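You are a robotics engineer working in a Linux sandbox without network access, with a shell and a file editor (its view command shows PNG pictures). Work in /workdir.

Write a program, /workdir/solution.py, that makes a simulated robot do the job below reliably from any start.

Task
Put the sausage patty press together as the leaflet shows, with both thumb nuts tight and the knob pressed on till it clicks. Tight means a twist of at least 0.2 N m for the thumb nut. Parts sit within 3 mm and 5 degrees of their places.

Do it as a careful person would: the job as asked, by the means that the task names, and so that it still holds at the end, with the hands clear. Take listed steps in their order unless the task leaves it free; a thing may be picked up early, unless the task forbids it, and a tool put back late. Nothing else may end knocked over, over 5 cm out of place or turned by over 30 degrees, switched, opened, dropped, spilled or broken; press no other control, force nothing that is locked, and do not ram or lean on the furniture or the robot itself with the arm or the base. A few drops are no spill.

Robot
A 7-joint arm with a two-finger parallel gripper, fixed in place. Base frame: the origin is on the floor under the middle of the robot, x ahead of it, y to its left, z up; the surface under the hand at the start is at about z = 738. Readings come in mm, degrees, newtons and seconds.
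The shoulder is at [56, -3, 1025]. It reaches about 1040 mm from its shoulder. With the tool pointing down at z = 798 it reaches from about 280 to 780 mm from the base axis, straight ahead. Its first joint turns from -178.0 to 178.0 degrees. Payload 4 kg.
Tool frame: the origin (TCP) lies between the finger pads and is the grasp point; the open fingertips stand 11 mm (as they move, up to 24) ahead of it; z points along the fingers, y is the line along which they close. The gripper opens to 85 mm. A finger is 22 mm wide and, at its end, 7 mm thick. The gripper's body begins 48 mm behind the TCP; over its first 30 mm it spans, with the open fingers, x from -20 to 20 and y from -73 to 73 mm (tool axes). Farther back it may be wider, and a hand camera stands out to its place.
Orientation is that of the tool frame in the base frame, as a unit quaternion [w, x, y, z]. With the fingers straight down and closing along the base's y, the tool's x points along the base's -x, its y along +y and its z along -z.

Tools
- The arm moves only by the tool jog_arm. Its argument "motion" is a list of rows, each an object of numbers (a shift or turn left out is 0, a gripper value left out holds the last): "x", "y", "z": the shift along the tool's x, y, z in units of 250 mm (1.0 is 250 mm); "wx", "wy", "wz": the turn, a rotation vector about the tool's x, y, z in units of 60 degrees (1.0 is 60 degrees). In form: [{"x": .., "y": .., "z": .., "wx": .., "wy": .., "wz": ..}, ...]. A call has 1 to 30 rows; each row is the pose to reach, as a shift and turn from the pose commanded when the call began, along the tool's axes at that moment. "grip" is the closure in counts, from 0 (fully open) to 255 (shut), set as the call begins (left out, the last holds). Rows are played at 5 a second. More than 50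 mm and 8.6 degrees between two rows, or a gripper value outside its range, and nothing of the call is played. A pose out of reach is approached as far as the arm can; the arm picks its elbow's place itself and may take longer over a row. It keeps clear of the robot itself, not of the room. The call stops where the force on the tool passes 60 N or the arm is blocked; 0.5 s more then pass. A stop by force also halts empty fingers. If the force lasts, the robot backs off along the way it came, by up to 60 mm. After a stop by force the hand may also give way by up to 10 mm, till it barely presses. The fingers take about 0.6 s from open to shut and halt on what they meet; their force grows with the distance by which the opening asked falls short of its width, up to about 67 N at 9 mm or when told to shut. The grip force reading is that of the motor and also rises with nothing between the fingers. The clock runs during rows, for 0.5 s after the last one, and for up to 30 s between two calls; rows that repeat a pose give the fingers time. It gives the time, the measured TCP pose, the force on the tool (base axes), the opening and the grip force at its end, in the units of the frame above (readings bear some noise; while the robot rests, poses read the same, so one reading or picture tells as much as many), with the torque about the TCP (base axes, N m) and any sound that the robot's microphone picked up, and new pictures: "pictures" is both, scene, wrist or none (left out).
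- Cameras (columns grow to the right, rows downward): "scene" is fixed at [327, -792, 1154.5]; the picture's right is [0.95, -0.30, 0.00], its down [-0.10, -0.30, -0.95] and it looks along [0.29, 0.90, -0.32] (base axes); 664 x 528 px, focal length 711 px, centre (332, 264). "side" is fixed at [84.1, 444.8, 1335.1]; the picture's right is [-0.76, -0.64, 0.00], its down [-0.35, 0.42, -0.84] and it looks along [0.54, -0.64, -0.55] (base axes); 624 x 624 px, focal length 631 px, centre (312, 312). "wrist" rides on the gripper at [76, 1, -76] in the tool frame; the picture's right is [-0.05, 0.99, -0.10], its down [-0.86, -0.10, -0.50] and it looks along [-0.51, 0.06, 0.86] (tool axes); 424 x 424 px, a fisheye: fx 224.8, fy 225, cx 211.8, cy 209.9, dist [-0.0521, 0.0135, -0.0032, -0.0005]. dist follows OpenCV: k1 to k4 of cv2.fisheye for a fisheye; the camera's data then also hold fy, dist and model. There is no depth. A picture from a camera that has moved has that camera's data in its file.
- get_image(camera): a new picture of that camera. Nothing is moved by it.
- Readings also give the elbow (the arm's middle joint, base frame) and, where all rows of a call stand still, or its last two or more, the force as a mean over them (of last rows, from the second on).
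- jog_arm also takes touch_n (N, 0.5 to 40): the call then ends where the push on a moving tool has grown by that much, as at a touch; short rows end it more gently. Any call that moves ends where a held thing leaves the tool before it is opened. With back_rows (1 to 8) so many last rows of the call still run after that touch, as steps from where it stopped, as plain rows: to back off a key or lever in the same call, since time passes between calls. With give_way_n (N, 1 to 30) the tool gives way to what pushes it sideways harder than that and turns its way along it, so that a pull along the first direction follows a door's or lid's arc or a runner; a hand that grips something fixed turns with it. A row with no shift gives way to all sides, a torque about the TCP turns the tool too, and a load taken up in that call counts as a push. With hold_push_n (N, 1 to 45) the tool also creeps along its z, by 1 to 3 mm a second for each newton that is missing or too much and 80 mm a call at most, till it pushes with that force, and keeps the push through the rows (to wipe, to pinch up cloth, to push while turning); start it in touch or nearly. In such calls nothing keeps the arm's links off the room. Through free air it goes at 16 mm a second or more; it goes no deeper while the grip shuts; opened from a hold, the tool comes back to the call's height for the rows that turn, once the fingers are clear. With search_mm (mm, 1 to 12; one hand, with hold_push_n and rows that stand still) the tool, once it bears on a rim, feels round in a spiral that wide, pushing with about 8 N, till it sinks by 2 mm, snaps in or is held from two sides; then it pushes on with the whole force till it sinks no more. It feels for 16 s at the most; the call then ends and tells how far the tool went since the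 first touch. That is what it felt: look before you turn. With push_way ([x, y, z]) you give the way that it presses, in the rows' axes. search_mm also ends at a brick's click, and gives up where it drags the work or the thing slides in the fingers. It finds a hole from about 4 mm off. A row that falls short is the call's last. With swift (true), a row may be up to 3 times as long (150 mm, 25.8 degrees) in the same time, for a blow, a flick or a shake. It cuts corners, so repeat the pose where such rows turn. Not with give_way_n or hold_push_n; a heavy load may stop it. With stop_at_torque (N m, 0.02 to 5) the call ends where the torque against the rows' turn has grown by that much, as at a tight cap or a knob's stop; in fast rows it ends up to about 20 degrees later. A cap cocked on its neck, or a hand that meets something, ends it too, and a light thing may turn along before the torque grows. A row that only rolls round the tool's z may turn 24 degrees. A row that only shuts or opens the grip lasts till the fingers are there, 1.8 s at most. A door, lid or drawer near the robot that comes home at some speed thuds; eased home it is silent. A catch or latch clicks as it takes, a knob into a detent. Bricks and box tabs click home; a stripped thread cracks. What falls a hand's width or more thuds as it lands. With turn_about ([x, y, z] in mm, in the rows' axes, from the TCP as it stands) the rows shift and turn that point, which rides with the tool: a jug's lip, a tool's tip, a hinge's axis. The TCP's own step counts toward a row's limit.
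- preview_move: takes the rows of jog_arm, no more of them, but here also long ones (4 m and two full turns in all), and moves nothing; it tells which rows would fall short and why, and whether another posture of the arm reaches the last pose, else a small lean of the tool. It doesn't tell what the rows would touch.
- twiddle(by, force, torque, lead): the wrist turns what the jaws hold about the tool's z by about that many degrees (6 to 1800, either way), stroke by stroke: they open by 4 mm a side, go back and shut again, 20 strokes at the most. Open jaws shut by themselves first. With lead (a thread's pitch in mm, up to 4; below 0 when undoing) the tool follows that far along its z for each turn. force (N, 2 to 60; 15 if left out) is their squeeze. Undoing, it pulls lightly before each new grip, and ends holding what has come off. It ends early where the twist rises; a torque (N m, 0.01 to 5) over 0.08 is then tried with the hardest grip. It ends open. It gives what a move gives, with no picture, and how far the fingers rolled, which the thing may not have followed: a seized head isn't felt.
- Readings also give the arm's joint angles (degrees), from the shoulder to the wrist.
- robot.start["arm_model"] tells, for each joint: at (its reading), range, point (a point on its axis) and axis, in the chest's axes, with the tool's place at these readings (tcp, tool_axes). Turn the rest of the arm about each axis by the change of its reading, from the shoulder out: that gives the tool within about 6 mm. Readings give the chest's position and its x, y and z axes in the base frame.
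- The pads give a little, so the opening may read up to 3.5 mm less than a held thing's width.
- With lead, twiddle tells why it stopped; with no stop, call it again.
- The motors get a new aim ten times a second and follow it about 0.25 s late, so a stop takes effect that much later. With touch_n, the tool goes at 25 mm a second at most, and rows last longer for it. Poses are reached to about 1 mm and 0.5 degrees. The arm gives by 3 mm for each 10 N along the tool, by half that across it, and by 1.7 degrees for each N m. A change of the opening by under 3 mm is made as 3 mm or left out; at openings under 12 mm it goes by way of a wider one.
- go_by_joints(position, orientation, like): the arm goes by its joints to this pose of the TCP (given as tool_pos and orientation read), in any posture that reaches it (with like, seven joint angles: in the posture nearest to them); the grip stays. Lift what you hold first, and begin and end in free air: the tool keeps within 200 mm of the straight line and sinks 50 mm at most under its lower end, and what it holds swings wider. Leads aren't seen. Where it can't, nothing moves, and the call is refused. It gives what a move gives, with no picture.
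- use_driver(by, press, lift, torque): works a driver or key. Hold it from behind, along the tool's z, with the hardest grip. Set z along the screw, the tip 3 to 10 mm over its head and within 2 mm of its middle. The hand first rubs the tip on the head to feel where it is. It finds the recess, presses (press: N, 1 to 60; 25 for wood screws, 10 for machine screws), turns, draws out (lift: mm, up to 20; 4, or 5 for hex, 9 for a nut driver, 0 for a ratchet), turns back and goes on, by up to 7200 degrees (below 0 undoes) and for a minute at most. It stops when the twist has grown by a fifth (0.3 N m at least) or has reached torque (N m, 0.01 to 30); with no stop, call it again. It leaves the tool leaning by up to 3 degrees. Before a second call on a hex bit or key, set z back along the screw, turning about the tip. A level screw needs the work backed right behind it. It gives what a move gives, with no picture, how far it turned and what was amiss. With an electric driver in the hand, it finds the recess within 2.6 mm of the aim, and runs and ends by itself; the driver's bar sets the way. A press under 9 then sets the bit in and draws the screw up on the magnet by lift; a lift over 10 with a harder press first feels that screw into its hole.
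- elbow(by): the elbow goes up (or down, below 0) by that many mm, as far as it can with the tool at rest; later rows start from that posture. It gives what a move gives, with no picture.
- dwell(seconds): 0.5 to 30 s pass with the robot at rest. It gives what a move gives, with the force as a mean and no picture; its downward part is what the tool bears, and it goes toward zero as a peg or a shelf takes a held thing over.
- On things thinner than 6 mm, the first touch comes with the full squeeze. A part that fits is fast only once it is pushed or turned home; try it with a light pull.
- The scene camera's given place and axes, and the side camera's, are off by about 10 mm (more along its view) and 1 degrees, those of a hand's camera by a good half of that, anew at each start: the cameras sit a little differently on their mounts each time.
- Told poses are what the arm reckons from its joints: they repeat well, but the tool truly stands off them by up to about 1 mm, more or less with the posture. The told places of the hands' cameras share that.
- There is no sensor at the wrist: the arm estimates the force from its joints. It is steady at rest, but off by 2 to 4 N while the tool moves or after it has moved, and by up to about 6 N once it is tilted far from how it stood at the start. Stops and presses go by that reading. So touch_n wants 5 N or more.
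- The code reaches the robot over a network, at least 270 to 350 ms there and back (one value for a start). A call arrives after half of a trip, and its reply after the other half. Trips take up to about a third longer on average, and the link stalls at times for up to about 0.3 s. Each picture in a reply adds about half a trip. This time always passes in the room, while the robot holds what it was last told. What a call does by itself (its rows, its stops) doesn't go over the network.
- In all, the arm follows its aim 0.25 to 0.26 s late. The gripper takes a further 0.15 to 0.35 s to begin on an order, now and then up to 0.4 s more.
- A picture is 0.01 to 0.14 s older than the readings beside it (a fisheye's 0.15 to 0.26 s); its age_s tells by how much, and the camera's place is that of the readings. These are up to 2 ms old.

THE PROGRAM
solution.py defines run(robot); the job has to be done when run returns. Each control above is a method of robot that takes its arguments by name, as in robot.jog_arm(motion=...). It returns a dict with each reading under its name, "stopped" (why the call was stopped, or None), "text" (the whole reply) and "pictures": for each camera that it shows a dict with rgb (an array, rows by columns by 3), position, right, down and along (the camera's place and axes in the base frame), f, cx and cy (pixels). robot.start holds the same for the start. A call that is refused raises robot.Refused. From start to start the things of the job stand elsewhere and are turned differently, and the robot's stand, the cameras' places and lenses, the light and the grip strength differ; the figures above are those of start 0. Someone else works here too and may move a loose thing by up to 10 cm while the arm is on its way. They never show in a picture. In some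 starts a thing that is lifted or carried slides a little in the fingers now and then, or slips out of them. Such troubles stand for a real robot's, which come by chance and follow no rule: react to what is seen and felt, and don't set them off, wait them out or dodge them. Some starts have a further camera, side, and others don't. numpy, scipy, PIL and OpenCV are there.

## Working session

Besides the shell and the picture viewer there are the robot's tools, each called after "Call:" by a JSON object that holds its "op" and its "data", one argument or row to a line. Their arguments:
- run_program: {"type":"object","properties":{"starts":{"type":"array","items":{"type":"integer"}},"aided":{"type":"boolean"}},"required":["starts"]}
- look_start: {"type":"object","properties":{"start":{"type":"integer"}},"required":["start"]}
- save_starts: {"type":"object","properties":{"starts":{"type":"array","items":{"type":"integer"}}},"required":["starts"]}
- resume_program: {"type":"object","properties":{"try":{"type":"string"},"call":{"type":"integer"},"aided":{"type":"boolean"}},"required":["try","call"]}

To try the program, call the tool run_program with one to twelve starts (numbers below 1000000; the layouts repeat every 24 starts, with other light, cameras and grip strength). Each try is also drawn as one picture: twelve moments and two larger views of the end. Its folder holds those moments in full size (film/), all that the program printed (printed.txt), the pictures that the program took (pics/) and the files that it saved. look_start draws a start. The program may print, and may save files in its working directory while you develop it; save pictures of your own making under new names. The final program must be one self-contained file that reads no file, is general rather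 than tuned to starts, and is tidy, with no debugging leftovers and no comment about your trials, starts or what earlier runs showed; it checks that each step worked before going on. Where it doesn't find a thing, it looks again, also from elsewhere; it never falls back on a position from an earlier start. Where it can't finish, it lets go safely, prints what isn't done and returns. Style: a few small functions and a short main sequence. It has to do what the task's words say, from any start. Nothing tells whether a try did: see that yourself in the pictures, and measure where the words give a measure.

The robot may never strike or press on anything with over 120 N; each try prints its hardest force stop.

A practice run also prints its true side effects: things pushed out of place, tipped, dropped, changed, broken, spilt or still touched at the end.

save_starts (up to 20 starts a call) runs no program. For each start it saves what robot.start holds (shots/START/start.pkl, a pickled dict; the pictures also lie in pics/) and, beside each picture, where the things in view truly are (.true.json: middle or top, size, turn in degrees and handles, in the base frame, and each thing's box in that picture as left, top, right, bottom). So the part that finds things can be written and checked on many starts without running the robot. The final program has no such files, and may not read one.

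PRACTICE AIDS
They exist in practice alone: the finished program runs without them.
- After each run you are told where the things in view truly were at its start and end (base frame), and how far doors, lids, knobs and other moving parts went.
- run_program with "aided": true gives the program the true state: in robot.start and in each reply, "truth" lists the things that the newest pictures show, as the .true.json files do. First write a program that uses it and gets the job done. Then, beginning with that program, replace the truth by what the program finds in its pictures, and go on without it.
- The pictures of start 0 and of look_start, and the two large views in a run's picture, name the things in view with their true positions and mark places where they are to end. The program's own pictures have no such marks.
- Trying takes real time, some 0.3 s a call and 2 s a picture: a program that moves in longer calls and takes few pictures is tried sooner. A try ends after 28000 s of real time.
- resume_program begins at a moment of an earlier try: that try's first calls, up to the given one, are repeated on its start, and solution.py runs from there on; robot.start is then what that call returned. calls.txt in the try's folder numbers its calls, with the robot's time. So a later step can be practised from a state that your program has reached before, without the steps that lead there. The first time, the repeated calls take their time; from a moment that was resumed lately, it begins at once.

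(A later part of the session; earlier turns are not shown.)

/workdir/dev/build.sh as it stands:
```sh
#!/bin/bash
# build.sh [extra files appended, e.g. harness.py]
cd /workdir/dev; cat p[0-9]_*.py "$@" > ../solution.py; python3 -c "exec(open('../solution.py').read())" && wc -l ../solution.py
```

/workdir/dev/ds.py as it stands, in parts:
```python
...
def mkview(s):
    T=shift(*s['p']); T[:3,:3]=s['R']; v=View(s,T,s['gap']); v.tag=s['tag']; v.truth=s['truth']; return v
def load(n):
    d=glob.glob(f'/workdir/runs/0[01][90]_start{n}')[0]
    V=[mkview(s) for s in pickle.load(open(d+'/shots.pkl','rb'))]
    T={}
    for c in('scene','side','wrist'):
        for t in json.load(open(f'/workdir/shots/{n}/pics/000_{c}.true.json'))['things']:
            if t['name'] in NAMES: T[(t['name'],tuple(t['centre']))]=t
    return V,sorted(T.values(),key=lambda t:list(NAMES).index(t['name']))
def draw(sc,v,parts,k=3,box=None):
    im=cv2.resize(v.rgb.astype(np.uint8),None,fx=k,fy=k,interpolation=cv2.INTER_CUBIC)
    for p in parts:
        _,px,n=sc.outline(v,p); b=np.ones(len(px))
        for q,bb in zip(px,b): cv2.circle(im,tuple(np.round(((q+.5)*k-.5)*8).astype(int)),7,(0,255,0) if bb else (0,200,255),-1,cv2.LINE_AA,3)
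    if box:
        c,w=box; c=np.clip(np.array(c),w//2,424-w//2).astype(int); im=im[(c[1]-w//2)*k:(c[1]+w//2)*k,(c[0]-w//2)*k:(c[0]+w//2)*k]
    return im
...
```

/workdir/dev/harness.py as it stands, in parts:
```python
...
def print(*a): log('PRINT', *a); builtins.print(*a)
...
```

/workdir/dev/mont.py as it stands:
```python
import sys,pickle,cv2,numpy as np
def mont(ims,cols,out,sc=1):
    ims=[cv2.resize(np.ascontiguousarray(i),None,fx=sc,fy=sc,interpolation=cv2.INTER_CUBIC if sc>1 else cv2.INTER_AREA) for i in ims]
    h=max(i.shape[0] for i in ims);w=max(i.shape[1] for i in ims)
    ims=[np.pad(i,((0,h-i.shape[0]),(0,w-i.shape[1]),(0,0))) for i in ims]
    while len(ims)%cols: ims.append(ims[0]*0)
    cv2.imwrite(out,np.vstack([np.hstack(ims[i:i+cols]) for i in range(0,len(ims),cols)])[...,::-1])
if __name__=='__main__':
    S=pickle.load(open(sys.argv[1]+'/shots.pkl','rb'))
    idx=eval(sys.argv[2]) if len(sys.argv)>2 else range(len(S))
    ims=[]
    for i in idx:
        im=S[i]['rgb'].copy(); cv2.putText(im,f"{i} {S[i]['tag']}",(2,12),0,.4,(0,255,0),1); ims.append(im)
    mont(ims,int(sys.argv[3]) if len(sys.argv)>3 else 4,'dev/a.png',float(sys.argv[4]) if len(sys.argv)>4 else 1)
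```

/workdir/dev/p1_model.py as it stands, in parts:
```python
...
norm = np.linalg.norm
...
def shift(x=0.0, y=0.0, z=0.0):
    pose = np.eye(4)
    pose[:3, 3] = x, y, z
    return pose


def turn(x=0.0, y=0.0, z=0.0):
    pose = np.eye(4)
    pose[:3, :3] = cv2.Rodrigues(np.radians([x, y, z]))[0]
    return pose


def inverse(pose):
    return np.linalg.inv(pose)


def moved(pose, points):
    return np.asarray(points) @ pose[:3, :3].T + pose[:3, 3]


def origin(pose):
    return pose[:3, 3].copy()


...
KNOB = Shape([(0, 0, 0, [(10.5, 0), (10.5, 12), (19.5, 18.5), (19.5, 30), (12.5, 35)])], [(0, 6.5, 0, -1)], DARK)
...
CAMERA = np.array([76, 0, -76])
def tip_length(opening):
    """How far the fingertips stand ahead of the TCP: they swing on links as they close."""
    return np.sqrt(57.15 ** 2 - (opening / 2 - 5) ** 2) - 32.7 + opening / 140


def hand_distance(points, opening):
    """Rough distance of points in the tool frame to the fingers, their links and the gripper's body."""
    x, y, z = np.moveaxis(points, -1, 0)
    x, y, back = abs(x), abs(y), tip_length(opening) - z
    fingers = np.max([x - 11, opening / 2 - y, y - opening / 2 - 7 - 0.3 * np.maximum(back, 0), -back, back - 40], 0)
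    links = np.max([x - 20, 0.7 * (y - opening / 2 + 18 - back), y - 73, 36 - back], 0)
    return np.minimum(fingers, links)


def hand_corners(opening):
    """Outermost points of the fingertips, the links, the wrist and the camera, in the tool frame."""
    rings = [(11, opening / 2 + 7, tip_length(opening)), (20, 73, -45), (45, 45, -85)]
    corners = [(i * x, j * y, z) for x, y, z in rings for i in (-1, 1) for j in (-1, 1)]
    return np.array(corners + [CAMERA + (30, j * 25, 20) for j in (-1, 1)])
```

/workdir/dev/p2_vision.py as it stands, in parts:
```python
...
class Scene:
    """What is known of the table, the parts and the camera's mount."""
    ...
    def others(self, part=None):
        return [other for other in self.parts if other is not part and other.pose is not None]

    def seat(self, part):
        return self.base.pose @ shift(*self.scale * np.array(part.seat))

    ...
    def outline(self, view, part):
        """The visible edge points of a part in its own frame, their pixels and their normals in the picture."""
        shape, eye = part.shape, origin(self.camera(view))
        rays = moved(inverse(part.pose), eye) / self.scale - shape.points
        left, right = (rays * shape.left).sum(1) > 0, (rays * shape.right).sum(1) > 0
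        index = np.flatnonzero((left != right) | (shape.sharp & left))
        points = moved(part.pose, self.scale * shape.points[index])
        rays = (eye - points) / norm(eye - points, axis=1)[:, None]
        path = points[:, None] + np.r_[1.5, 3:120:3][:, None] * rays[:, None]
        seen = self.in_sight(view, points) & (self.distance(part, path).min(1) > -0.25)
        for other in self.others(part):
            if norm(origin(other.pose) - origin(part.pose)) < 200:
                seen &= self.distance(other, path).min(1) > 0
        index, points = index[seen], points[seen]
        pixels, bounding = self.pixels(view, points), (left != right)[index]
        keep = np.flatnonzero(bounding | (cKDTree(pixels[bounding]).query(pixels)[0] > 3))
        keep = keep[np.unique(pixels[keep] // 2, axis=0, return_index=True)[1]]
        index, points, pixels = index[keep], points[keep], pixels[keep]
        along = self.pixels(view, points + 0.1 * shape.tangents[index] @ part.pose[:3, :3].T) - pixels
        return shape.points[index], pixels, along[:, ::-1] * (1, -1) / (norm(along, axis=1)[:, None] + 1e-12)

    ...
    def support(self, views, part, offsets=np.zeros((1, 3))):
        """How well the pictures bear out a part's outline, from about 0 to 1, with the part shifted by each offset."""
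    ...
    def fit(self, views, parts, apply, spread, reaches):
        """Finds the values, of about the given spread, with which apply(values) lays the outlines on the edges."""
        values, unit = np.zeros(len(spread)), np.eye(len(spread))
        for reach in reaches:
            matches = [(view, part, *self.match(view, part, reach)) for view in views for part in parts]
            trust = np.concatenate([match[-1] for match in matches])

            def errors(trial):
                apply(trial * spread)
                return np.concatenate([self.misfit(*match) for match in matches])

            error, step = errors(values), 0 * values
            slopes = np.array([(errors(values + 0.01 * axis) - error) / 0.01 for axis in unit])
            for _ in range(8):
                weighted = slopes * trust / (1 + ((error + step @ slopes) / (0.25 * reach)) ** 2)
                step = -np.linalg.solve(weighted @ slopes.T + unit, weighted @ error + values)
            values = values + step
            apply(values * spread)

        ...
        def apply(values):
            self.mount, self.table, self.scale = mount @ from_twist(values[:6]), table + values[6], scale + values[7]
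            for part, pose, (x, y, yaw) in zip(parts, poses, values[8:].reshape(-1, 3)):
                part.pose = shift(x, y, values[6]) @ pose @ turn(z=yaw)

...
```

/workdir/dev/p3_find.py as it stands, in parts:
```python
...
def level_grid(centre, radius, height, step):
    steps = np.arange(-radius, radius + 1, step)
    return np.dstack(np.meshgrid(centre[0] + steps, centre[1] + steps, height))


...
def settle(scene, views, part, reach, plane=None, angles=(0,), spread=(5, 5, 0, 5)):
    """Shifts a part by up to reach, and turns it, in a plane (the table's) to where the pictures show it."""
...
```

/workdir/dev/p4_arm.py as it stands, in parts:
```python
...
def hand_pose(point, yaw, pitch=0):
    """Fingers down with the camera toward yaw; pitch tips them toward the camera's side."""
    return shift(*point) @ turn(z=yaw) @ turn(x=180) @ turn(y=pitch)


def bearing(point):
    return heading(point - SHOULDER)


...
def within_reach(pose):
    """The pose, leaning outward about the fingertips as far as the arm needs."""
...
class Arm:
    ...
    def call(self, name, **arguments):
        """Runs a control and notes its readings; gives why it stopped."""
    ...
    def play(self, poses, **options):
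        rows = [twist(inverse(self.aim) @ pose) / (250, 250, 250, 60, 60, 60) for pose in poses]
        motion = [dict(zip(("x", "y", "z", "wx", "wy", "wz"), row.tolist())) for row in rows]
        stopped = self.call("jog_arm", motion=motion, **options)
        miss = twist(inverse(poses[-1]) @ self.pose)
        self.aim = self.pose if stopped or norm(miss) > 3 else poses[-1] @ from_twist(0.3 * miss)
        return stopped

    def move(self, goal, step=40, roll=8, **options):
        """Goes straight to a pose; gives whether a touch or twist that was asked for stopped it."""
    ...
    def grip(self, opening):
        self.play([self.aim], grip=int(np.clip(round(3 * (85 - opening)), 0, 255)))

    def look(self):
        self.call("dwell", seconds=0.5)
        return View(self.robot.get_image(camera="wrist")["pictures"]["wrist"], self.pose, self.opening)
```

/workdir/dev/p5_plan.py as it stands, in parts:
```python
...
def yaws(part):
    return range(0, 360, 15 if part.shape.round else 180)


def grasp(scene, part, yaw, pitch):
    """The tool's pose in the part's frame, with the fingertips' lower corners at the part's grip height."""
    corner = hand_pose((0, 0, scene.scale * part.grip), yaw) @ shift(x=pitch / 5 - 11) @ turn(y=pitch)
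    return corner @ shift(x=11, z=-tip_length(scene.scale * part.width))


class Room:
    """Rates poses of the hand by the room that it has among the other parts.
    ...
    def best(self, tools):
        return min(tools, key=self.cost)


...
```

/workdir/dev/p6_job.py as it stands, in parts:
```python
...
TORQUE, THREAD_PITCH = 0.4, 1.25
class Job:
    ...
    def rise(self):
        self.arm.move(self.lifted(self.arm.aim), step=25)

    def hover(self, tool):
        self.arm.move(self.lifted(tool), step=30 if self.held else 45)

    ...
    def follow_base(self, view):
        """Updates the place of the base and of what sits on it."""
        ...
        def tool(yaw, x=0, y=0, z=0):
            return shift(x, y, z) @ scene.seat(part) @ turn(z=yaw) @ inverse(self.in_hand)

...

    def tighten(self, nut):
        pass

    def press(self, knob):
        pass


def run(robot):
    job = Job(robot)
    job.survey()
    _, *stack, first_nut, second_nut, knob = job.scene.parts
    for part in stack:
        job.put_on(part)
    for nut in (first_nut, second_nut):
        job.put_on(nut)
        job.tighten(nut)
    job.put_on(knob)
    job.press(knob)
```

```bash
cd /workdir/dev && cat >> ds.py <<'E'
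def shot(run,i=None):
    S=pickle.load(open(f'/workdir/runs/{run}/shots.pkl','rb')) if isinstance(run,str) else run
    if i is None: return S
    s=S[i]; v=mkview(s); sc=Scene(); sc.mount,sc.table,sc.scale,P=s['state']
    for p,q in zip(sc.parts,P): p.pose=q
    h=None
    if s['held']: h=sc.parts[s['held']]; h.pose=v.tool@s['in_hand']
    return sc,v,h
def show(run,idx,cols=4,k=1):
    S=shot(run); ims=[]
    for i in idx:
        sc,v,h=shot(S,i); im=draw(sc,v,sc.others(),2); cv2.putText(im,f'{i} {v.tag}',(4,24),0,.9,(0,255,0),2); ims.append(im)
    mont(ims,cols,'/workdir/dev/a.png',k/2)
E
python3 - <<'E'
from ds import *
sc,v,h=shot('012_start2',15)
pads=v.tool@shift(z=tip_length(v.opening)-8)@turn(x=90)
o=level_grid((0,0),3,0,1.5).reshape(-1,3)
print(sc.support([v],h,o@pads[:3,:3].T).reshape(5,5), sc.support([v],h))
print(settle(sc,[v],h,12,pads,range(-24,25,4),(3,3,.3,3)))
show('012_start2',[10,11,12,14,15,16,19,20])
E
```

```text
[[0.1  0.28 0.43 0.77 0.29]
 [0.18 0.27 0.69 0.73 0.12]
 [0.21 0.26 0.83 0.42 0.19]
 [0.16 0.67 0.77 0.29 0.19]
 [0.18 0.79 0.49 0.3  0.08]] [0.83]
0.048763876537094915
```

View /workdir/dev/a.png

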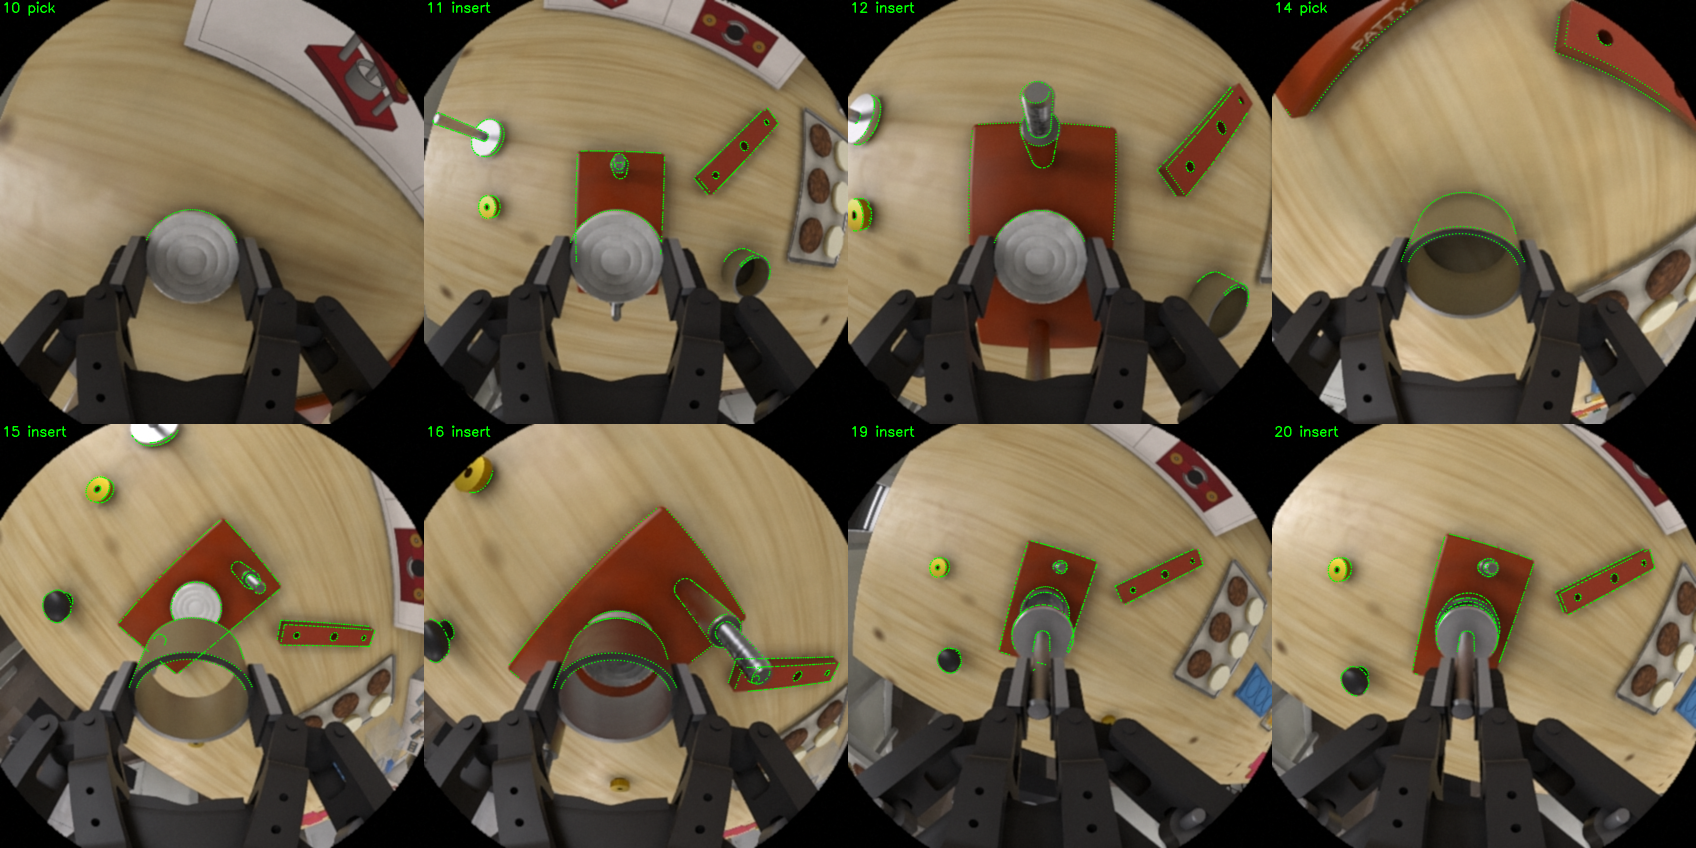

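```bash
cd /workdir/dev && cat > rep.py <<'E'
def rep(f,a,b):
    s=open('/workdir/dev/'+f).read(); assert s.count(a)==1,(f,s.count(a),a[:60]); open('/workdir/dev/'+f,'w').write(s.replace(a,b))
def between(f,a,b,t):
    s=open('/workdir/dev/'+f).read(); i=s.index(a); j=s.index(b,i+1) if b else len(s); open('/workdir/dev/'+f,'w').write(s[:i]+t+s[j:])
E
python3 - <<'E'
from rep import *
rep('p1_model.py','''    links = np.max([x - 20, 0.7 * (y - opening / 2 + 18 - back), y - 73, 36 - back], 0)
''','''    hollow = np.minimum(np.interp(z, (-48, -22), (5 + opening / 4.5, opening / 2)) - y, z + 48)
    links = np.max([x - 20, 0.7 * (y - opening / 2 + 18 - back), y - 73, 36 - back, hollow], 0)
''')
rep('p2_vision.py','''        for reach in reaches:
            matches =''','''        apply(values)
        for reach in reaches:
            matches =''')
rep('p2_vision.py','''        for other in self.others(part):
            if norm(origin(other.pose) - origin(part.pose)) < 200:
                seen''','''        for other in self.others(part):
            if norm(path[::8] - origin(other.pose), axis=2).min(initial=999) < 130:
                seen''')
rep('p2_vision.py','np.r_[1.5, 3:120:3]','np.r_[1.5, 3:180:3]')
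between('p6_job.py','    def tighten','def run','''    def tighten(self, nut):
        scene, arm = self.scene, self.arm
        room = Room(scene, nut, 45)
        tool = room.best(scene.seat(nut) @ shift(z=1) @ grasp(scene, nut, yaw, 0) for yaw in yaws(nut))
        self.hover(tool)
        self.follow_base(arm.look())
        tool = room.best(scene.seat(nut) @ shift(z=1) @ grasp(scene, nut, yaw, 0) for yaw in yaws(nut))
        arm.move(tool, step=5, touch_n=8)
        for _ in range(5):
            if "rose" in arm.call("twiddle", by=1800, force=15, torque=0.3, lead=THREAD_PITCH):
                break
        nut.seat = (*nut.seat[:2], 94)
        self.rise()

    def press(self, knob):
        scene, arm = self.scene, self.arm
        top = moved(scene.seat(knob), (0, 0, scene.scale * KNOB.height + tip_length(0)))
        tool = within_reach(hand_pose(top + (0, 0, 5), bearing(top)))
        arm.grip(0)
        self.hover(tool)
        arm.move(shift(z=-12) @ tool, step=2.5, touch_n=7)
        for force in (20, 30, 38, 45):
            arm.play([arm.aim] * 8, hold_push_n=force)
            if "snap" in arm.sounds[-1]:
                break
        self.rise()


''')
E
./build.sh harness.py
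```

```text
918 ../solution.py
```

Call:
{"op": "run_program", "data": {
  "starts": [0,1,2,4],
  "aided": true
}}

```text
start 0: the program ran to its end; ended at 763 s after 336 calls; force stops 0; side effects: the hand isn't clear of press knob; picture: runs/013_start0/film.png
truly, at the start (base frame, mm): press base middle [533.0, 10.0, 790.0], turned -160.0 degrees; grooved disc middle [713.0, 87.0, 745.0], turned 108.0 degrees; patty ring middle [731.0, -54.0, 755.0], turned -10.0 degrees; plunger middle [526.0, 171.0, 790.0], turned 13.0 degrees; cross bar middle [695.0, -231.0, 745.0], turned 3.0 degrees; thumb nut middle [431.0, -124.0, 746.0], turned -105.0 degrees; thumb nut middle [565.0, -123.0, 746.0], turned -166.0 degrees; press knob middle [632.0, -111.0, 755.0], turned -117.0 degrees; sausage patty middle [579.0, -387.0, 748.0], turned -137.0 degrees; biscuit bottom middle [602.0, -460.0, 749.0], turned -162.0 degrees
truly, at the end (base frame, mm): press base middle [533.0, 10.0, 790.0], turned -161.0 degrees; grooved disc middle [534.0, 10.0, 762.0], turned -159.0 degrees; patty ring middle [534.0, 11.0, 773.0], turned 23.0 degrees; plunger middle [535.0, 10.0, 819.0], turned 0.0 degrees; cross bar middle [534.0, 10.0, 821.0], turned 19.0 degrees; thumb nut middle [588.0, 28.0, 836.0], turned -144.0 degrees; thumb nut middle [503.0, -72.0, 746.0], turned 28.0 degrees; press knob middle [535.0, 10.0, 876.0], turned -99.0 degrees; leaflet middle [917.0, -57.0, 865.0], turned -92.0 degrees; sausage patty middle [651.0, -364.0, 748.0], turned -67.0 degrees; sausage patty middle [723.0, -340.0, 748.0], turned 3.0 degrees; sausage patty middle [579.0, -387.0, 748.0], turned -137.0 degrees
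Trying again: stopped in row 6: the held thing left the tool.
Trying again: stopped in row 6: the held thing left the tool.
Trying again: the first thumb nut does not go onto its seat.

start 1: the program ran to its end; ended at 784 s after 249 calls; force stops 0; side effects: press knob is still touched; picture: runs/013_start1/film.png
truly, at the start (base frame, mm): press base middle [626.0, 115.0, 785.0], turned -117.0 degrees; grooved disc middle [494.0, 22.0, 741.0], turned 36.0 degrees; patty ring middle [763.0, 60.0, 752.0], turned 3.0 degrees; plunger middle [480.0, 179.0, 785.0], turned -21.0 degrees; cross bar middle [739.0, -70.0, 742.0], turned 34.0 degrees; thumb nut middle [424.0, -22.0, 743.0], turned -177.0 degrees; thumb nut middle [539.0, 291.0, 743.0], turned -86.0 degrees; press knob middle [570.0, -49.0, 751.0], turned 103.0 degrees
truly, at the end (base frame, mm): press base middle [626.0, 115.0, 785.0], turned -117.0 degrees; grooved disc middle [626.0, 116.0, 758.0], turned 60.0 degrees; patty ring middle [626.0, 116.0, 768.0], turned 80.0 degrees; plunger middle [626.0, 116.0, 814.0], turned -19.0 degrees; cross bar middle [625.0, 116.0, 816.0], turned 63.0 degrees; thumb nut middle [600.0, 66.0, 829.0], turned -69.0 degrees; thumb nut middle [651.0, 164.0, 829.0], turned 112.0 degrees; press knob middle [626.0, 117.0, 869.0], turned 136.0 degrees; leaflet middle [923.0, 212.0, 862.0], turned -92.0 degrees; sausage patty middle [666.0, -187.0, 745.0], turned -84.0 degrees; sausage patty middle [586.0, -189.0, 745.0], turned -154.0 degrees; sausage patty middle [747.0, -186.0, 745.0], turned -14.0 degrees; small sheet pan middle [667.0, -225.0, 739.0], turned -89.0 degrees; biscuit bottom middle [667.0, -263.0, 747.0], turned -109.0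 degrees; biscuit bottom middle [587.0, -264.0, 747.0], turned -179.0 degrees; biscuit bottom middle [748.0, -261.0, 747.0], turned -39.0 degrees

start 2: the program ran to its end; ended at 668 s after 201 calls; force stops 0; side effects: the hand isn't clear of press knob; picture: runs/013_start2/film.png
truly, at the start (base frame, mm): press base middle [610.0, 183.0, 794.0], turned 8.0 degrees; grooved disc middle [804.0, 323.0, 749.0], turned -54.0 degrees; patty ring middle [577.0, 14.0, 760.0], turned 128.0 degrees; plunger middle [691.0, 373.0, 794.0], turned -56.0 degrees; cross bar middle [732.0, 50.0, 749.0], turned -37.0 degrees; thumb nut middle [604.0, 348.0, 750.0], turned -88.0 degrees; thumb nut middle [471.0, -6.0, 750.0], turned -131.0 degrees; press knob middle [480.0, 285.0, 759.0], turned -150.0 degrees; sausage patty middle [643.0, -110.0, 752.0], turned -156.0 degrees; biscuit bottom middle [641.0, -185.0, 753.0], turned 179.0 degrees; sausage patty middle [721.0, -111.0, 752.0], turned -86.0 degrees; biscuit bottom middle [720.0, -186.0, 753.0], turned -111.0 degrees; small sheet pan middle [721.0, -148.0, 746.0], turned -91.0 degrees
truly, at the end (base frame, mm): press base middle [609.0, 183.0, 794.0], turned 8.0 degrees; grooved disc middle [610.0, 183.0, 766.0], turned -61.0 degrees; patty ring middle [610.0, 183.0, 777.0], turned 120.0 degrees; plunger middle [610.0, 184.0, 823.0], turned -62.0 degrees; cross bar middle [610.0, 183.0, 825.0], turned 9.0 degrees; thumb nut middle [666.0, 191.0, 840.0], turned -98.0 degrees; thumb nut middle [553.0, 175.0, 840.0], turned 68.0 degrees; press knob middle [610.0, 184.0, 880.0], turned -37.0 degrees; sausage patty middle [643.0, -110.0, 752.0], turned -156.0 degrees; sausage patty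 middle [721.0, -111.0, 752.0], turned -86.0 degrees; leaflet middle [975.0, 158.0, 865.0], turned -101.0 degrees; sausage patty middle [800.0, -112.0, 752.0], turned -16.0 degrees; small sheet pan middle [721.0, -148.0, 746.0], turned -91.0 degrees; biscuit bottom middle [641.0, -185.0, 753.0], turned 179.0 degrees; biscuit bottom middle [720.0, -186.0, 753.0], turned -111.0 degrees; biscuit bottom middle [799.0, -187.0, 753.0], turned -41.0 degrees

start 4: the program ran to its end; ended at 1318 s after 509 calls; force stops 0; side effects: none; picture: runs/013_start4/film.png
truly, at the start (base frame, mm): press base middle [585.0, 282.0, 794.0], turned -85.0 degrees; grooved disc middle [575.0, 478.0, 748.0], turned 31.0 degrees; patty ring middle [478.0, 303.0, 759.0], turned -142.0 degrees; plunger middle [693.0, 444.0, 794.0], turned -146.0 degrees; cross bar middle [758.0, 197.0, 748.0], turned 97.0 degrees; thumb nut middle [643.0, 26.0, 749.0], turned -24.0 degrees; thumb nut middle [467.0, 212.0, 749.0], turned -94.0 degrees; press knob middle [449.0, 118.0, 758.0], turned -69.0 degrees; biscuit bottom middle [576.0, -125.0, 753.0], turned 180.0 degrees; sausage patty middle [577.0, -49.0, 752.0], turned -155.0 degrees; biscuit bottom middle [658.0, -126.0, 753.0], turned -110.0 degrees; freezer tray middle [542.0, -343.0, 748.0], turned -59.0 degrees; small sheet pan middle [658.0, -88.0, 745.0], turned -90.0 degrees; sausage patty middle [658.0, -49.0, 752.0], turned -85.0 degrees; biscuit bottom middle [739.0, -127.0, 753.0], turned -40.0 degrees; sausage patty middle [740.0, -50.0, 752.0], turned -15.0 degrees
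truly, at the end (base frame, mm): press base middle [585.0, 282.0, 794.0], turned -86.0 degrees; grooved disc middle [585.0, 281.0, 765.0], turned 155.0 degrees; patty ring middle [585.0, 282.0, 777.0], turned -80.0 degrees; plunger middle [585.0, 281.0, 825.0], turned -157.0 degrees; cross bar middle [585.0, 281.0, 827.0], turned 94.0 degrees; thumb nut middle [589.0, 223.0, 842.0], turned -101.0 degrees; thumb nut middle [581.0, 341.0, 842.0], turned -86.0 degrees; press knob middle [614.0, 110.0, 758.0], turned -21.0 degrees; sausage patty middle [577.0, -49.0, 752.0], turned -155.0 degrees; sausage patty middle [658.0, -49.0, 752.0], turned -85.0 degrees; sausage patty middle [740.0, -50.0, 752.0], turned -15.0 degrees; small sheet pan middle [658.0, -88.0, 745.0], turned -90.0 degrees; biscuit bottom middle [576.0, -125.0, 753.0], turned 180.0 degrees; biscuit bottom middle [658.0, -126.0, 753.0], turned -110.0 degrees; biscuit bottom middle [739.0, -127.0, 753.0], turned -40.0 degrees; leaflet middle [919.0, 302.0, 864.0], turned -96.0 degrees
Trying again: stopped in row 6: the held thing left the tool.
Trying again: the knob could not be gripped.
Trying again: the knob could not be gripped.
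Trying again: the knob could not be gripped.
Trying again: the knob is not between the fingers.
Trying again: the knob could not be gripped.
Traceback (most recent call last):
  File "solution.py", line 915, in run
    try: _run(_Robot(robot))
         ~~~~^^^^^^^^^^^^^^^
  File "solution.py", line 855, in run
    job.put_on(knob)
    ~~~~~~~~~~^^^^^^
  File "solution.py", line 878, in g
    try: return f(self, *a, **k)
                ~^^^^^^^^^^^^^^^
  File "solution.py", line 816, in put_on
    raise Trouble(f"the {part.name} could not be put on")
<run_path>.Trouble: the knob could not be put on
```

```bash
cd /workdir && sed -n '/put_on first/,$p' runs/013_start0/log.txt | grep -v "settle base" | sed 's/stopped in row//; s/the force on the tool changed.*/TOUCH/; s/  */ /g' | cut -c1-190 | head -90
```

```text
 > put_on first thumb nut call 134
 > pick first thumb nut call 134
 settle first thumb nut v29 0.83->0.82 d(tool) [-0.1 -0.1 -0. ] rot 0.0 err [0. 0.8 0.1] tilt 0.0/0 
 #142 jog_arm t 272 {'grip': 255} [564.4, -122.7, 766.0] F [-0.4, 0.0, 1.6] T [0.03, 0.03, -0.02] gap 27.5 j [ 2.2 41.8 15.9] None 
 settle first thumb nut v30 0.68->0.74 d(tool) [-1. 0.4 -0. ] rot 0.0 err [0.1 0.4 0.1] tilt 0.0/0 
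 #145 jog_arm t 276 {} [565.0, -122.7, 885.8] F [-2.2, -1.0, -0.3] T [0.14, -0.34, -0.15] gap 0.0 j [ 2.5 57.8 15.3] 6: the held thing left the tool 
 PRINT Trying again: 6: the held thing left the tool.
 > let_go call 145
 > search first thumb nut call 147
 identify 0s first thumb nut [533. -88.3 738.4] up 1.0 0.82;
 > pick first thumb nut call 154
 settle first thumb nut v33 0.77->0.75 d(tool) [0.4 0.5 0. ] rot 0.0 err [ 0.7 -0.9 0.1] tilt 0.0/180 
 #162 jog_arm t 308 {'grip': 255} [533.1, -88.4, 765.4] F [-0.6, -0.3, -0.1] T [0.08, -0.1, -0.02] gap 27.5 j [ 17.3 38.5 -46.8] None 
 settle first thumb nut v34 0.37->0.62 d(tool) [ 2.3 -0. -0. ] rot 0.0 err [ 0.3 -3.1 0.1] tilt 0.0/180 
 > insert call 165
 settle first thumb nut v35 0.60->0.65 d(tool) [-4.8 -0.4 5.5] rot 1.4 err [-0.7 0.4 -4.8] tilt 1.6/180 | was err [4. 0.4 0.7] tilt 0.2/180
 settle first thumb nut v36 0.45->0.53 d(tool) [-4.2 -0.3 4.6] rot 1.4 err [-0.2 0.4 -4.8] tilt 1.5/180 | was err [ 3.8 0.4 -0.2] tilt 0.2/180
 #173 jog_arm t 324 {'touch_n': 7} [477.1, -9.2, 868.5] F [-0.4, 2.2, 1.7] T [-0.28, -0.06, -0.14] gap 27.5 j [ 1.8 45.9 7.8] 5: TOUCH
 settle first thumb nut v37 0.41->0.54 d(tool) [-4.7 -0.4 5. ] rot 1.6 err [-0.7 0.6 -4.5] tilt 1.5/179 | was err [3.8 0.5 0.5] tilt 0.3/179
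 #179 jog_arm t 332 {'touch_n': 7} [476.9, -8.7, 868.6] F [-1.1, 1.2, 1.0] T [-0.17, -0.18, -0.05] gap 27.5 j [ 1.5 45.7 8.3] 5: TOUCH
 settle first thumb nut v38 0.43->0.51 d(tool) [-4.6 -0.3 5.2] rot 1.5 err [-0.8 0.1 -5. ] tilt 1.6/180 | was err [3.6 0.3 0.2] tilt 0.2/180
 #185 jog_arm t 339 {'touch_n': 7} [479.4, -9.0, 868.7] F [0.0, -1.1, 0.7] T [0.21, -0.05, 0.02] gap 27.5 j [ 1.7 46.1 7.7] 5: TOUCH
 settle first thumb nut v39 0.41->0.55 d(tool) [-4.8 -0.3 5.2] rot 1.4 err [-0.3 0.3 -4.6] tilt 1.6/180 | was err [4.3 0.4 0.6] tilt 0.2/180
 #191 jog_arm t 347 {'touch_n': 7} [475.0, -9.0, 868.6] F [0.6, 0.6, 2.1] T [-0.06, 0.1, -0.08] gap 27.5 j [ 1.7 45.7 7.7] 5: TOUCH
 settle first thumb nut v40 0.46->0.53 d(tool) [-3.2 -0.3 4. ] rot 0.2 err [ 0.3 0.4 -3.8] tilt 0.3/179 | was err [3.5 0.3 0.3] tilt 0.3/179
 #197 jog_arm t 354 {'touch_n': 7} [476.8, -7.2, 868.6] F [-0.6, 1.0, 1.5] T [-0.22, 0.01, -0.1] gap 27.5 j [ 1.4 45.7 8.1] 5: TOUCH
 settle first thumb nut v41 0.41->0.53 d(tool) [-3.8 -0.4 4.2] rot 0.4 err [ 0.3 0.1 -4.9] tilt 0.6/180 | was err [ 4.1 -0.1 -0.7] tilt 0.2/180
 #203 jog_arm t 362 {'touch_n': 7} [477.5, -10.6, 868.3] F [-1.0, 1.0, 1.1] T [-0.14, 0.0, -0.04] gap 27.5 j [ 1.7 45.9 7.9] 5: TOUCH
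 PRINT Trying again: the first thumb nut does not go onto its seat.
 > let_go call 205
 > set_down call 206
 #210 jog_arm t 378 {'touch_n': 7} [572.1, -211.6, 765.5] F [-1.1, 0.2, 2.6] T [0.04, -0.11, -0.08] gap 27.5 j [-9.2 47.1 80.1] 9: TOUCH
 > search first thumb nut call 212
 identify 0s first thumb nut [ 572.3 -212.7 738.4] up 1.0 0.82;
 > pick first thumb nut call 219
 settle first thumb nut v44 0.73->0.81 d(tool) [ 1.1 -0.1 0. ] rot 0.0 err [1.8 1.3 0.1] tilt 0.0/180 
 #227 jog_arm t 412 {'grip': 255} [572.5, -211.9, 765.4] F [0.2, -0.9, 0.8] T [0.25, 0.15, -0.01] gap 28.0 j [-7.5 46.9 76.6] None 
 settle first thumb nut v45 0.48->0.49 d(tool) [ 1.9 -0.4 0. ] rot 0.0 err [2.3 3.2 0.1] tilt 0.0/180 
 > insert call 230
 settle first thumb nut v46 0.61->0.65 d(tool) [-5. 0.2 5.9] rot 1.8 err [-1. -0.1 -6.4] tilt 2.2/180 | was err [ 3.7 0.5 -0.5] tilt 0.4/180
 settle first thumb nut v47 0.45->0.54 d(tool) [-5.4 0.2 6.1] rot 2.3 err [-1.2 0. -5.8] tilt 2.5/180 | was err [3.9 0.7 0.3] tilt 0.3/180
 #238 jog_arm t 427 {'touch_n': 7} [477.7, -9.8, 868.6] F [-1.2, 0.1, 1.5] T [0.02, -0.08, 0.0] gap 28.0 j [ 2.9 45.7 8.2] 5: TOUCH
 settle first thumb nut v48 0.46->0.56 d(tool) [-5.2 0.1 5.9] rot 1.7 err [-1.5 0.7 -5.8] tilt 1.6/180 | was err [3.4 1.2 0.1] tilt 0.3/180
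 #244 jog_arm t 434 {'touch_n': 7} [478.0, -9.4, 868.6] F [-1.0, 0.3, -0.3] T [-0.04, -0.11, 0.08] gap 28.0 j [ 2.6 45.5 8.8] 5: TOUCH
 settle first thumb nut v49 0.46->0.53 d(tool) [-3.9 0.2 5. ] rot 0.4 err [-0.4 0.4 -5.1] tilt 0.6/179 | was err [ 3.4 1. -0.1] tilt 0.3/179
 #250 jog_arm t 442 {'touch_n': 7} [478.7, -9.4, 868.6] F [-2.5, 1.4, 1.0] T [-0.14, -0.18, -0.01] gap 28.0 j [ 3. 45.7 7.7] 5: TOUCH
 settle first thumb nut v50 0.48->0.56 d(tool) [-5.3 0.1 6.3] rot 1.8 err [-1.1 0. -6.5] tilt 1.7/179 | was err [ 4. 0.5 -0.2] tilt 0.3/179
 #256 jog_arm t 450 {'touch_n': 7} [476.2, -10.0, 868.6] F [-0.3, 0.9, 0.9] T [-0.08, -0.04, 0.09] gap 28.0 j [ 2.5 45.2 8.9] 5: TOUCH
 settle first thumb nut v51 0.42->0.53 d(tool) [-5.5 0.2 6.2] rot 1.7 err [-1.4 0.1 -5.9] tilt 1.7/179 | was err [3.9 0.7 0.4] tilt 0.3/179
 #262 jog_arm t 458 {'touch_n': 7} [477.1, -8.1, 868.6] F [-2.1, 0.5, 1.5] T [-0.07, -0.25, 0.08] gap 28.0 j [ 2.9 45.5 7.5] 5: TOUCH
 settle first thumb nut v52 0.38->0.54 d(tool) [-4.9 0.3 5.6] rot 0.9 err [-0.5 0.6 -5.4] tilt 0.7/179 | was err [4.2 1.3 0.2] tilt 0.3/179
 #268 jog_arm t 465 {'touch_n': 7} [481.8, -10.7, 868.8] F [-0.6, -0.5, 1.2] T [0.15, 0.06, 0.09] gap 28.0 j [ 2.6 44.9 8.3] 7: TOUCH
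 > tighten first thumb nut call 270
 #275 twiddle t 477 {'by': 1800, 'force': 15, 'torque': 0.3, 'lead': 1.25} [480.0, -9.1, 865.5] F [0.1, -1.3, 2.6] T [0.27, 0.07, 0.07] gap 0.0 j [ 2.3 44.9 8.7] the jaws are shut, and hold 
 #276 twiddle t 479 {'by': 1800, 'force': 15, 'torque': 0.3, 'lead': 1.25} [480.1, -9.1, 865.6] F [0.2, -1.2, 2.5] T [0.25, 0.09, 0.07] gap 0.0 j [ 2.3 44.9 8.7] the jaws are shut, and hold 
 #277 twiddle t 482 {'by': 1800, 'force': 15, 'torque': 0.3, 'lead': 1.25} [480.1, -9.1, 865.6] F [0.2, -1.2, 2.6] T [0.25, 0.09, 0.07] gap 0.0 j [ 2.3 44.9 8.7] the jaws are shut, and hold 
 #278 twiddle t 484 {'by': 1800, 'force': 15, 'torque': 0.3, 'lead': 1.25} [480.1, -9.1, 865.6] F [0.1, -1.1, 2.4] T [0.23, 0.07, 0.05] gap 0.0 j [ 2.3 44.9 8.7] the jaws are shut, and hold 
 #279 twiddle t 486 {'by': 1800, 'force': 15, 'torque': 0.3, 'lead': 1.25} [480.1, -9.1, 865.6] F [0.2, -1.2, 2.6] T [0.27, 0.08, 0.07] gap 0.0 j [ 2.3 44.9 8.7] the jaws are shut, and hold 
 > put_on second thumb nut call 280
 > pick second thumb nut call 280
 settle second thumb nut v54 0.83->0.83 d(tool) [0.1 0.2 0. ] rot 0.0 err [ 0.4 -0.1 0.1] tilt 0.0/0 
 #288 jog_arm t 503 {'grip': 255} [431.6, -123.9, 765.6] F [-0.4, -0.6, 1.0] T [0.12, 0.05, 0.01] gap 28.5 j [ 0.9 25.6 35.4] None 
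 settle second thumb nut v55 0.72->0.73 d(tool) [-0.3 -0.4 0. ] rot 0.0 err [0. 0.2 0.1] tilt 0.0/0 
 > insert call 291
 settle second thumb nut v56 0.74->0.74 d(tool) [-0.7 -0.1 0.4] rot 1.3 err [-1.1 0.7 -0.3] tilt 1.2/0 | was err [-0.6 0.7 0.2] tilt 0.1/0
 settle second thumb nut v57 0.67->0.70 d(tool) [-1.1 0. 0.5] rot 1.8 err [-0.9 0.2 -0.6] tilt 1.8/0 | was err [-0.1 0.3 -0.1] tilt 0.1/0
 #299 jog_arm t 519 {'touch_n': 7} [587.8, 29.9, 862.5] F [-1.5, 0.4, 0.8] T [-0.11, -0.11, 0.0] gap 28.0 j [ 1.7 55.7 3. ] 7: TOUCH
 > tighten second thumb nut call 301
 #306 twiddle t 592 {'by': 1800, 'force': 15, 'torque': 0.3, 'lead': 1.25} [588.2, 29.7, 860.2] F [0.3, -0.8, -0.4] T [0.14, 0.02, 0.03] gap 41.6 j [ 49.8 63.9 -168.1] None 920.0 
 #307 twiddle t 652 {'by': 1800, 'force': 15, 'torque': 0.3, 'lead': 1.25} [587.4, 29.9, 858.3] F [-0.2, -0.6, 1.9] T [0.08, 0.08, 0.05] gap 41.6 j [ 49.9 64.1 -168.8] None 720.0 
 #308 twiddle t 716 {'by': 1800, 'force': 15, 'torque': 0.3, 'lead': 1.25} [587.0, 29.6, 857.0] F [-1.7, 1.4, 0.5] T [-0.17, -0.32, -0.01] gap 41.6 j [ 10. 54.8 -36.1] the twist at the wrist
 > put_on knob call 309
 > pick knob call 309
 settle knob v59 0.81->0.81 d(tool) [ 0.1 -0. -0. ] rot 0.0 err [1. 0.6 0.1] tilt 0.0/0 
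 #317 jog_arm t 733 {'grip': 255} [633.0, -110.7, 775.1] F [-0.4, -0.6, 0.3] T [0.15, 0.04, 0.06] gap 38.1 j [ 3.8 52.2 -0.7] None 
 settle knob v60 0.77->0.78 d(tool) [-0.5 0.2 0. ] rot 0.0 err [-0.5 0.5 0.1] tilt 0.0/0 
 > insert call 320
 settle knob v61 0.72->0.69 d(tool) [0.3 0.1 0.2] rot 1.6 err [-0.1 -0.1 -0.4] tilt 1.7/0 | was err [ 0. 0. -0.3] tilt 0.1/0
 settle knob v62 0.70->0.69 d(tool) [0. 0.1 0.6] rot 1.2 err [-0.3 -0.3 -0.1] tilt 1.3/0 | was err [ 0. -0.2 0.5] tilt 0.1/0
 #328 jog_arm t 748 {'touch_n': 7} [535.2, 10.3, 897.5] F [-2.7, 0.0, 1.8] T [0.03, -0.36, -0.13] gap 38.1 j [-1.2 55.6 2.4] 9: TOUCH
 > press knob call 330
 #331 jog_arm t 753 {'grip': 255} [534.4, 10.3, 933.2] F [2.0, 0.0, 1.4] T [0.04, 0.26, -0.11] gap 0.0 j [-1.2 61.2 2.5] None 
 #333 jog_arm t 757 {'touch_n': 7} [534.7, 10.2, 918.3] F [-0.5, 0.7, 2.3] T [-0.15, 0.01, -0.03] gap 0.0 j [-0.6 58.9 0.1] 11: TOUCH
 #334 jog_arm t 760 {'hold_push_n': 20} [535.4, 9.9, 917.9] F [-1.0, -0.1, 19.7] T [0.1, 0.19, -0.02] gap 0.0 j [-0.6 58.1 0.2] None 
 #335 jog_arm t 762 {'hold_push_n': 30} [535.3, 9.9, 916.9] F [-5.4, 1.3, 30.4] T [-0.09, 0.38, 0.0] gap 0.0 j [-0.6 58.2 0.2] None snap 
 END real 862 sim 763.1
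```

```bash
cd /workdir && sed -n '/put_on knob/,$p' runs/013_start4/log.txt | grep -v "settle base" | sed 's/stopped in row//; s/the force on the tool changed.*/TOUCH/; s/  */ /g' | cut -c1-190 | head -24
```

```text
 > put_on knob call 193
 > pick knob call 193
 settle knob v39 0.88->0.88 d(tool) [ 0.7 -0. 0. ] rot 0.0 err [1.1 0.6 0.9] tilt 0.0/0 
 #201 jog_arm t 700 {'grip': 255} [450.5, 118.2, 778.0] F [0.7, -2.3, -0.4] T [0.37, 0.06, -0.11] gap 39.2 j [-2.4 29.4 -4.1] None 
 settle knob v40 0.72->0.78 d(tool) [-0.5 0.3 -0. ] rot 0.0 err [0.8 0.2 0.9] tilt 0.0/0 
 > insert call 204
 #205 jog_arm t 706 {} [535.6, 222.0, 932.6] F [-0.2, -3.5, -0.3] T [0.43, 0.05, -0.1] gap 0.0 j [-6.8 66. -0.5] 6: the held thing left the tool thud 
 PRINT Trying again: 6: the held thing left the tool.
 > let_go call 205
 > search knob call 207
 identify 0s knob [610.7 164. 741.7] up 1.0 0.80;
 > pick knob call 214
 settle knob v43 0.16->0.57 d(tool) [ 5.9 -3.1 -0. ] rot 0.0 err [ 1.2 -1.9 0.9] tilt 0.0/180 
 #222 jog_arm t 739 {'grip': 255} [617.5, 159.8, 786.8] F [0.3, -1.4, 9.8] T [0.35, 0.16, -0.09] gap 21.2 j [ 17.4 53.5 -78.4] None 
 settle knob v44 0.15->0.67 d(tool) [ 6.8 -3.8 -0. ] rot 0.0 err [ 6. -3. 0.9] tilt 0.0/180 
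 #232 jog_arm t 760 {'grip': 255} [625.1, 160.1, 784.0] F [-0.1, -1.8, 6.3] T [0.28, -0.14, -0.13] gap 32.8 j [ 7.7 53.5 -40.3] None 
 settle knob v45 0.16->0.64 d(tool) [ 4.8 -4.6 0.7] rot 0.0 
 #242 jog_arm t 781 {'grip': 255} [622.7, 164.6, 784.4] F [1.3, -1.0, 5.5] T [0.15, -0.01, -0.02] gap 32.0 j [-14.8 42.9 40.7] None 
 settle knob v46 0.28->0.69 d(tool) [ 6.6 -2.3 0. ] rot 0.0 err [ 1.3 -6.3 0.9] tilt 0.0/180 
 #252 jog_arm t 803 {'grip': 255} [626.5, 160.4, 783.9] F [0.1, -1.4, 6.8] T [0.39, 0.14, 0.01] gap 32.4 j [ 17.2 54.7 -79. ] None 
 settle knob v47 0.22->0.66 d(tool) [ 4.6 -5.7 0. ] rot 0.0 err [ 7.2 -1.1 0.9] tilt 0.0/180 
 #262 jog_arm t 824 {'grip': 255} [633.5, 164.2, 783.9] F [1.3, -0.7, 4.8] T [0.13, -0.14, 0.0] gap 32.4 j [ 4.5 54.4 -28. ] None 
 PRINT Trying again: the knob could not be gripped.
 > let_go call 264
```

```bash
cd /workdir/dev
python3 - <<'E'
from ds import *
ims=[]
for n in list(range(28))+[48,49,100,101,102,103]:
    s=pickle.load(open(f'/workdir/shots/{n}/start.pkl','rb'))
    T=shift(*s['tool_pos']); T[:3,:3]=Rotation.from_quat(s['orientation'],scalar_first=True).as_matrix()
    for cam in('scene','side'):
        c=s['pictures'].get(cam)
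        if c is None: continue
        R=np.c_[c['right'],c['down'],c['along']]
        def px(P):
            q=(moved(T,P)-c['position'])@R; return q[...,:2]/q[...,2:]*c['f']+(c['cx'],c['cy'])
        e=moved(inverse(T),c['position']); p=px(np.array([40,0,-60.])); h,w=c['rgb'].shape[:2]
        if abs(e[1])/norm(e)>.85 and 60<p[0]<w-60 and 35<p[1]<h-60:
            k=3; im=cv2.resize(c['rgb'],None,fx=k,fy=k,interpolation=cv2.INTER_CUBIC); im=(255*(im/255.)**.6).astype(np.uint8)
            for q in px(np.vstack([hand_corners(85),CAMERA])): cv2.circle(im,tuple((q*k).astype(int)),4,(0,255,0),-1)
            im=np.pad(im,((300,300),(300,300),(0,0))); x,y=(p*k).astype(int); ims.append((-abs(e[1])/norm(e),im[y:y+600,x:x+600]))
print(len(ims)); mont([i for _,i in sorted(ims,key=lambda a:a[0])[:3]],3,'a.png',.8)
E
```

```text
19
```

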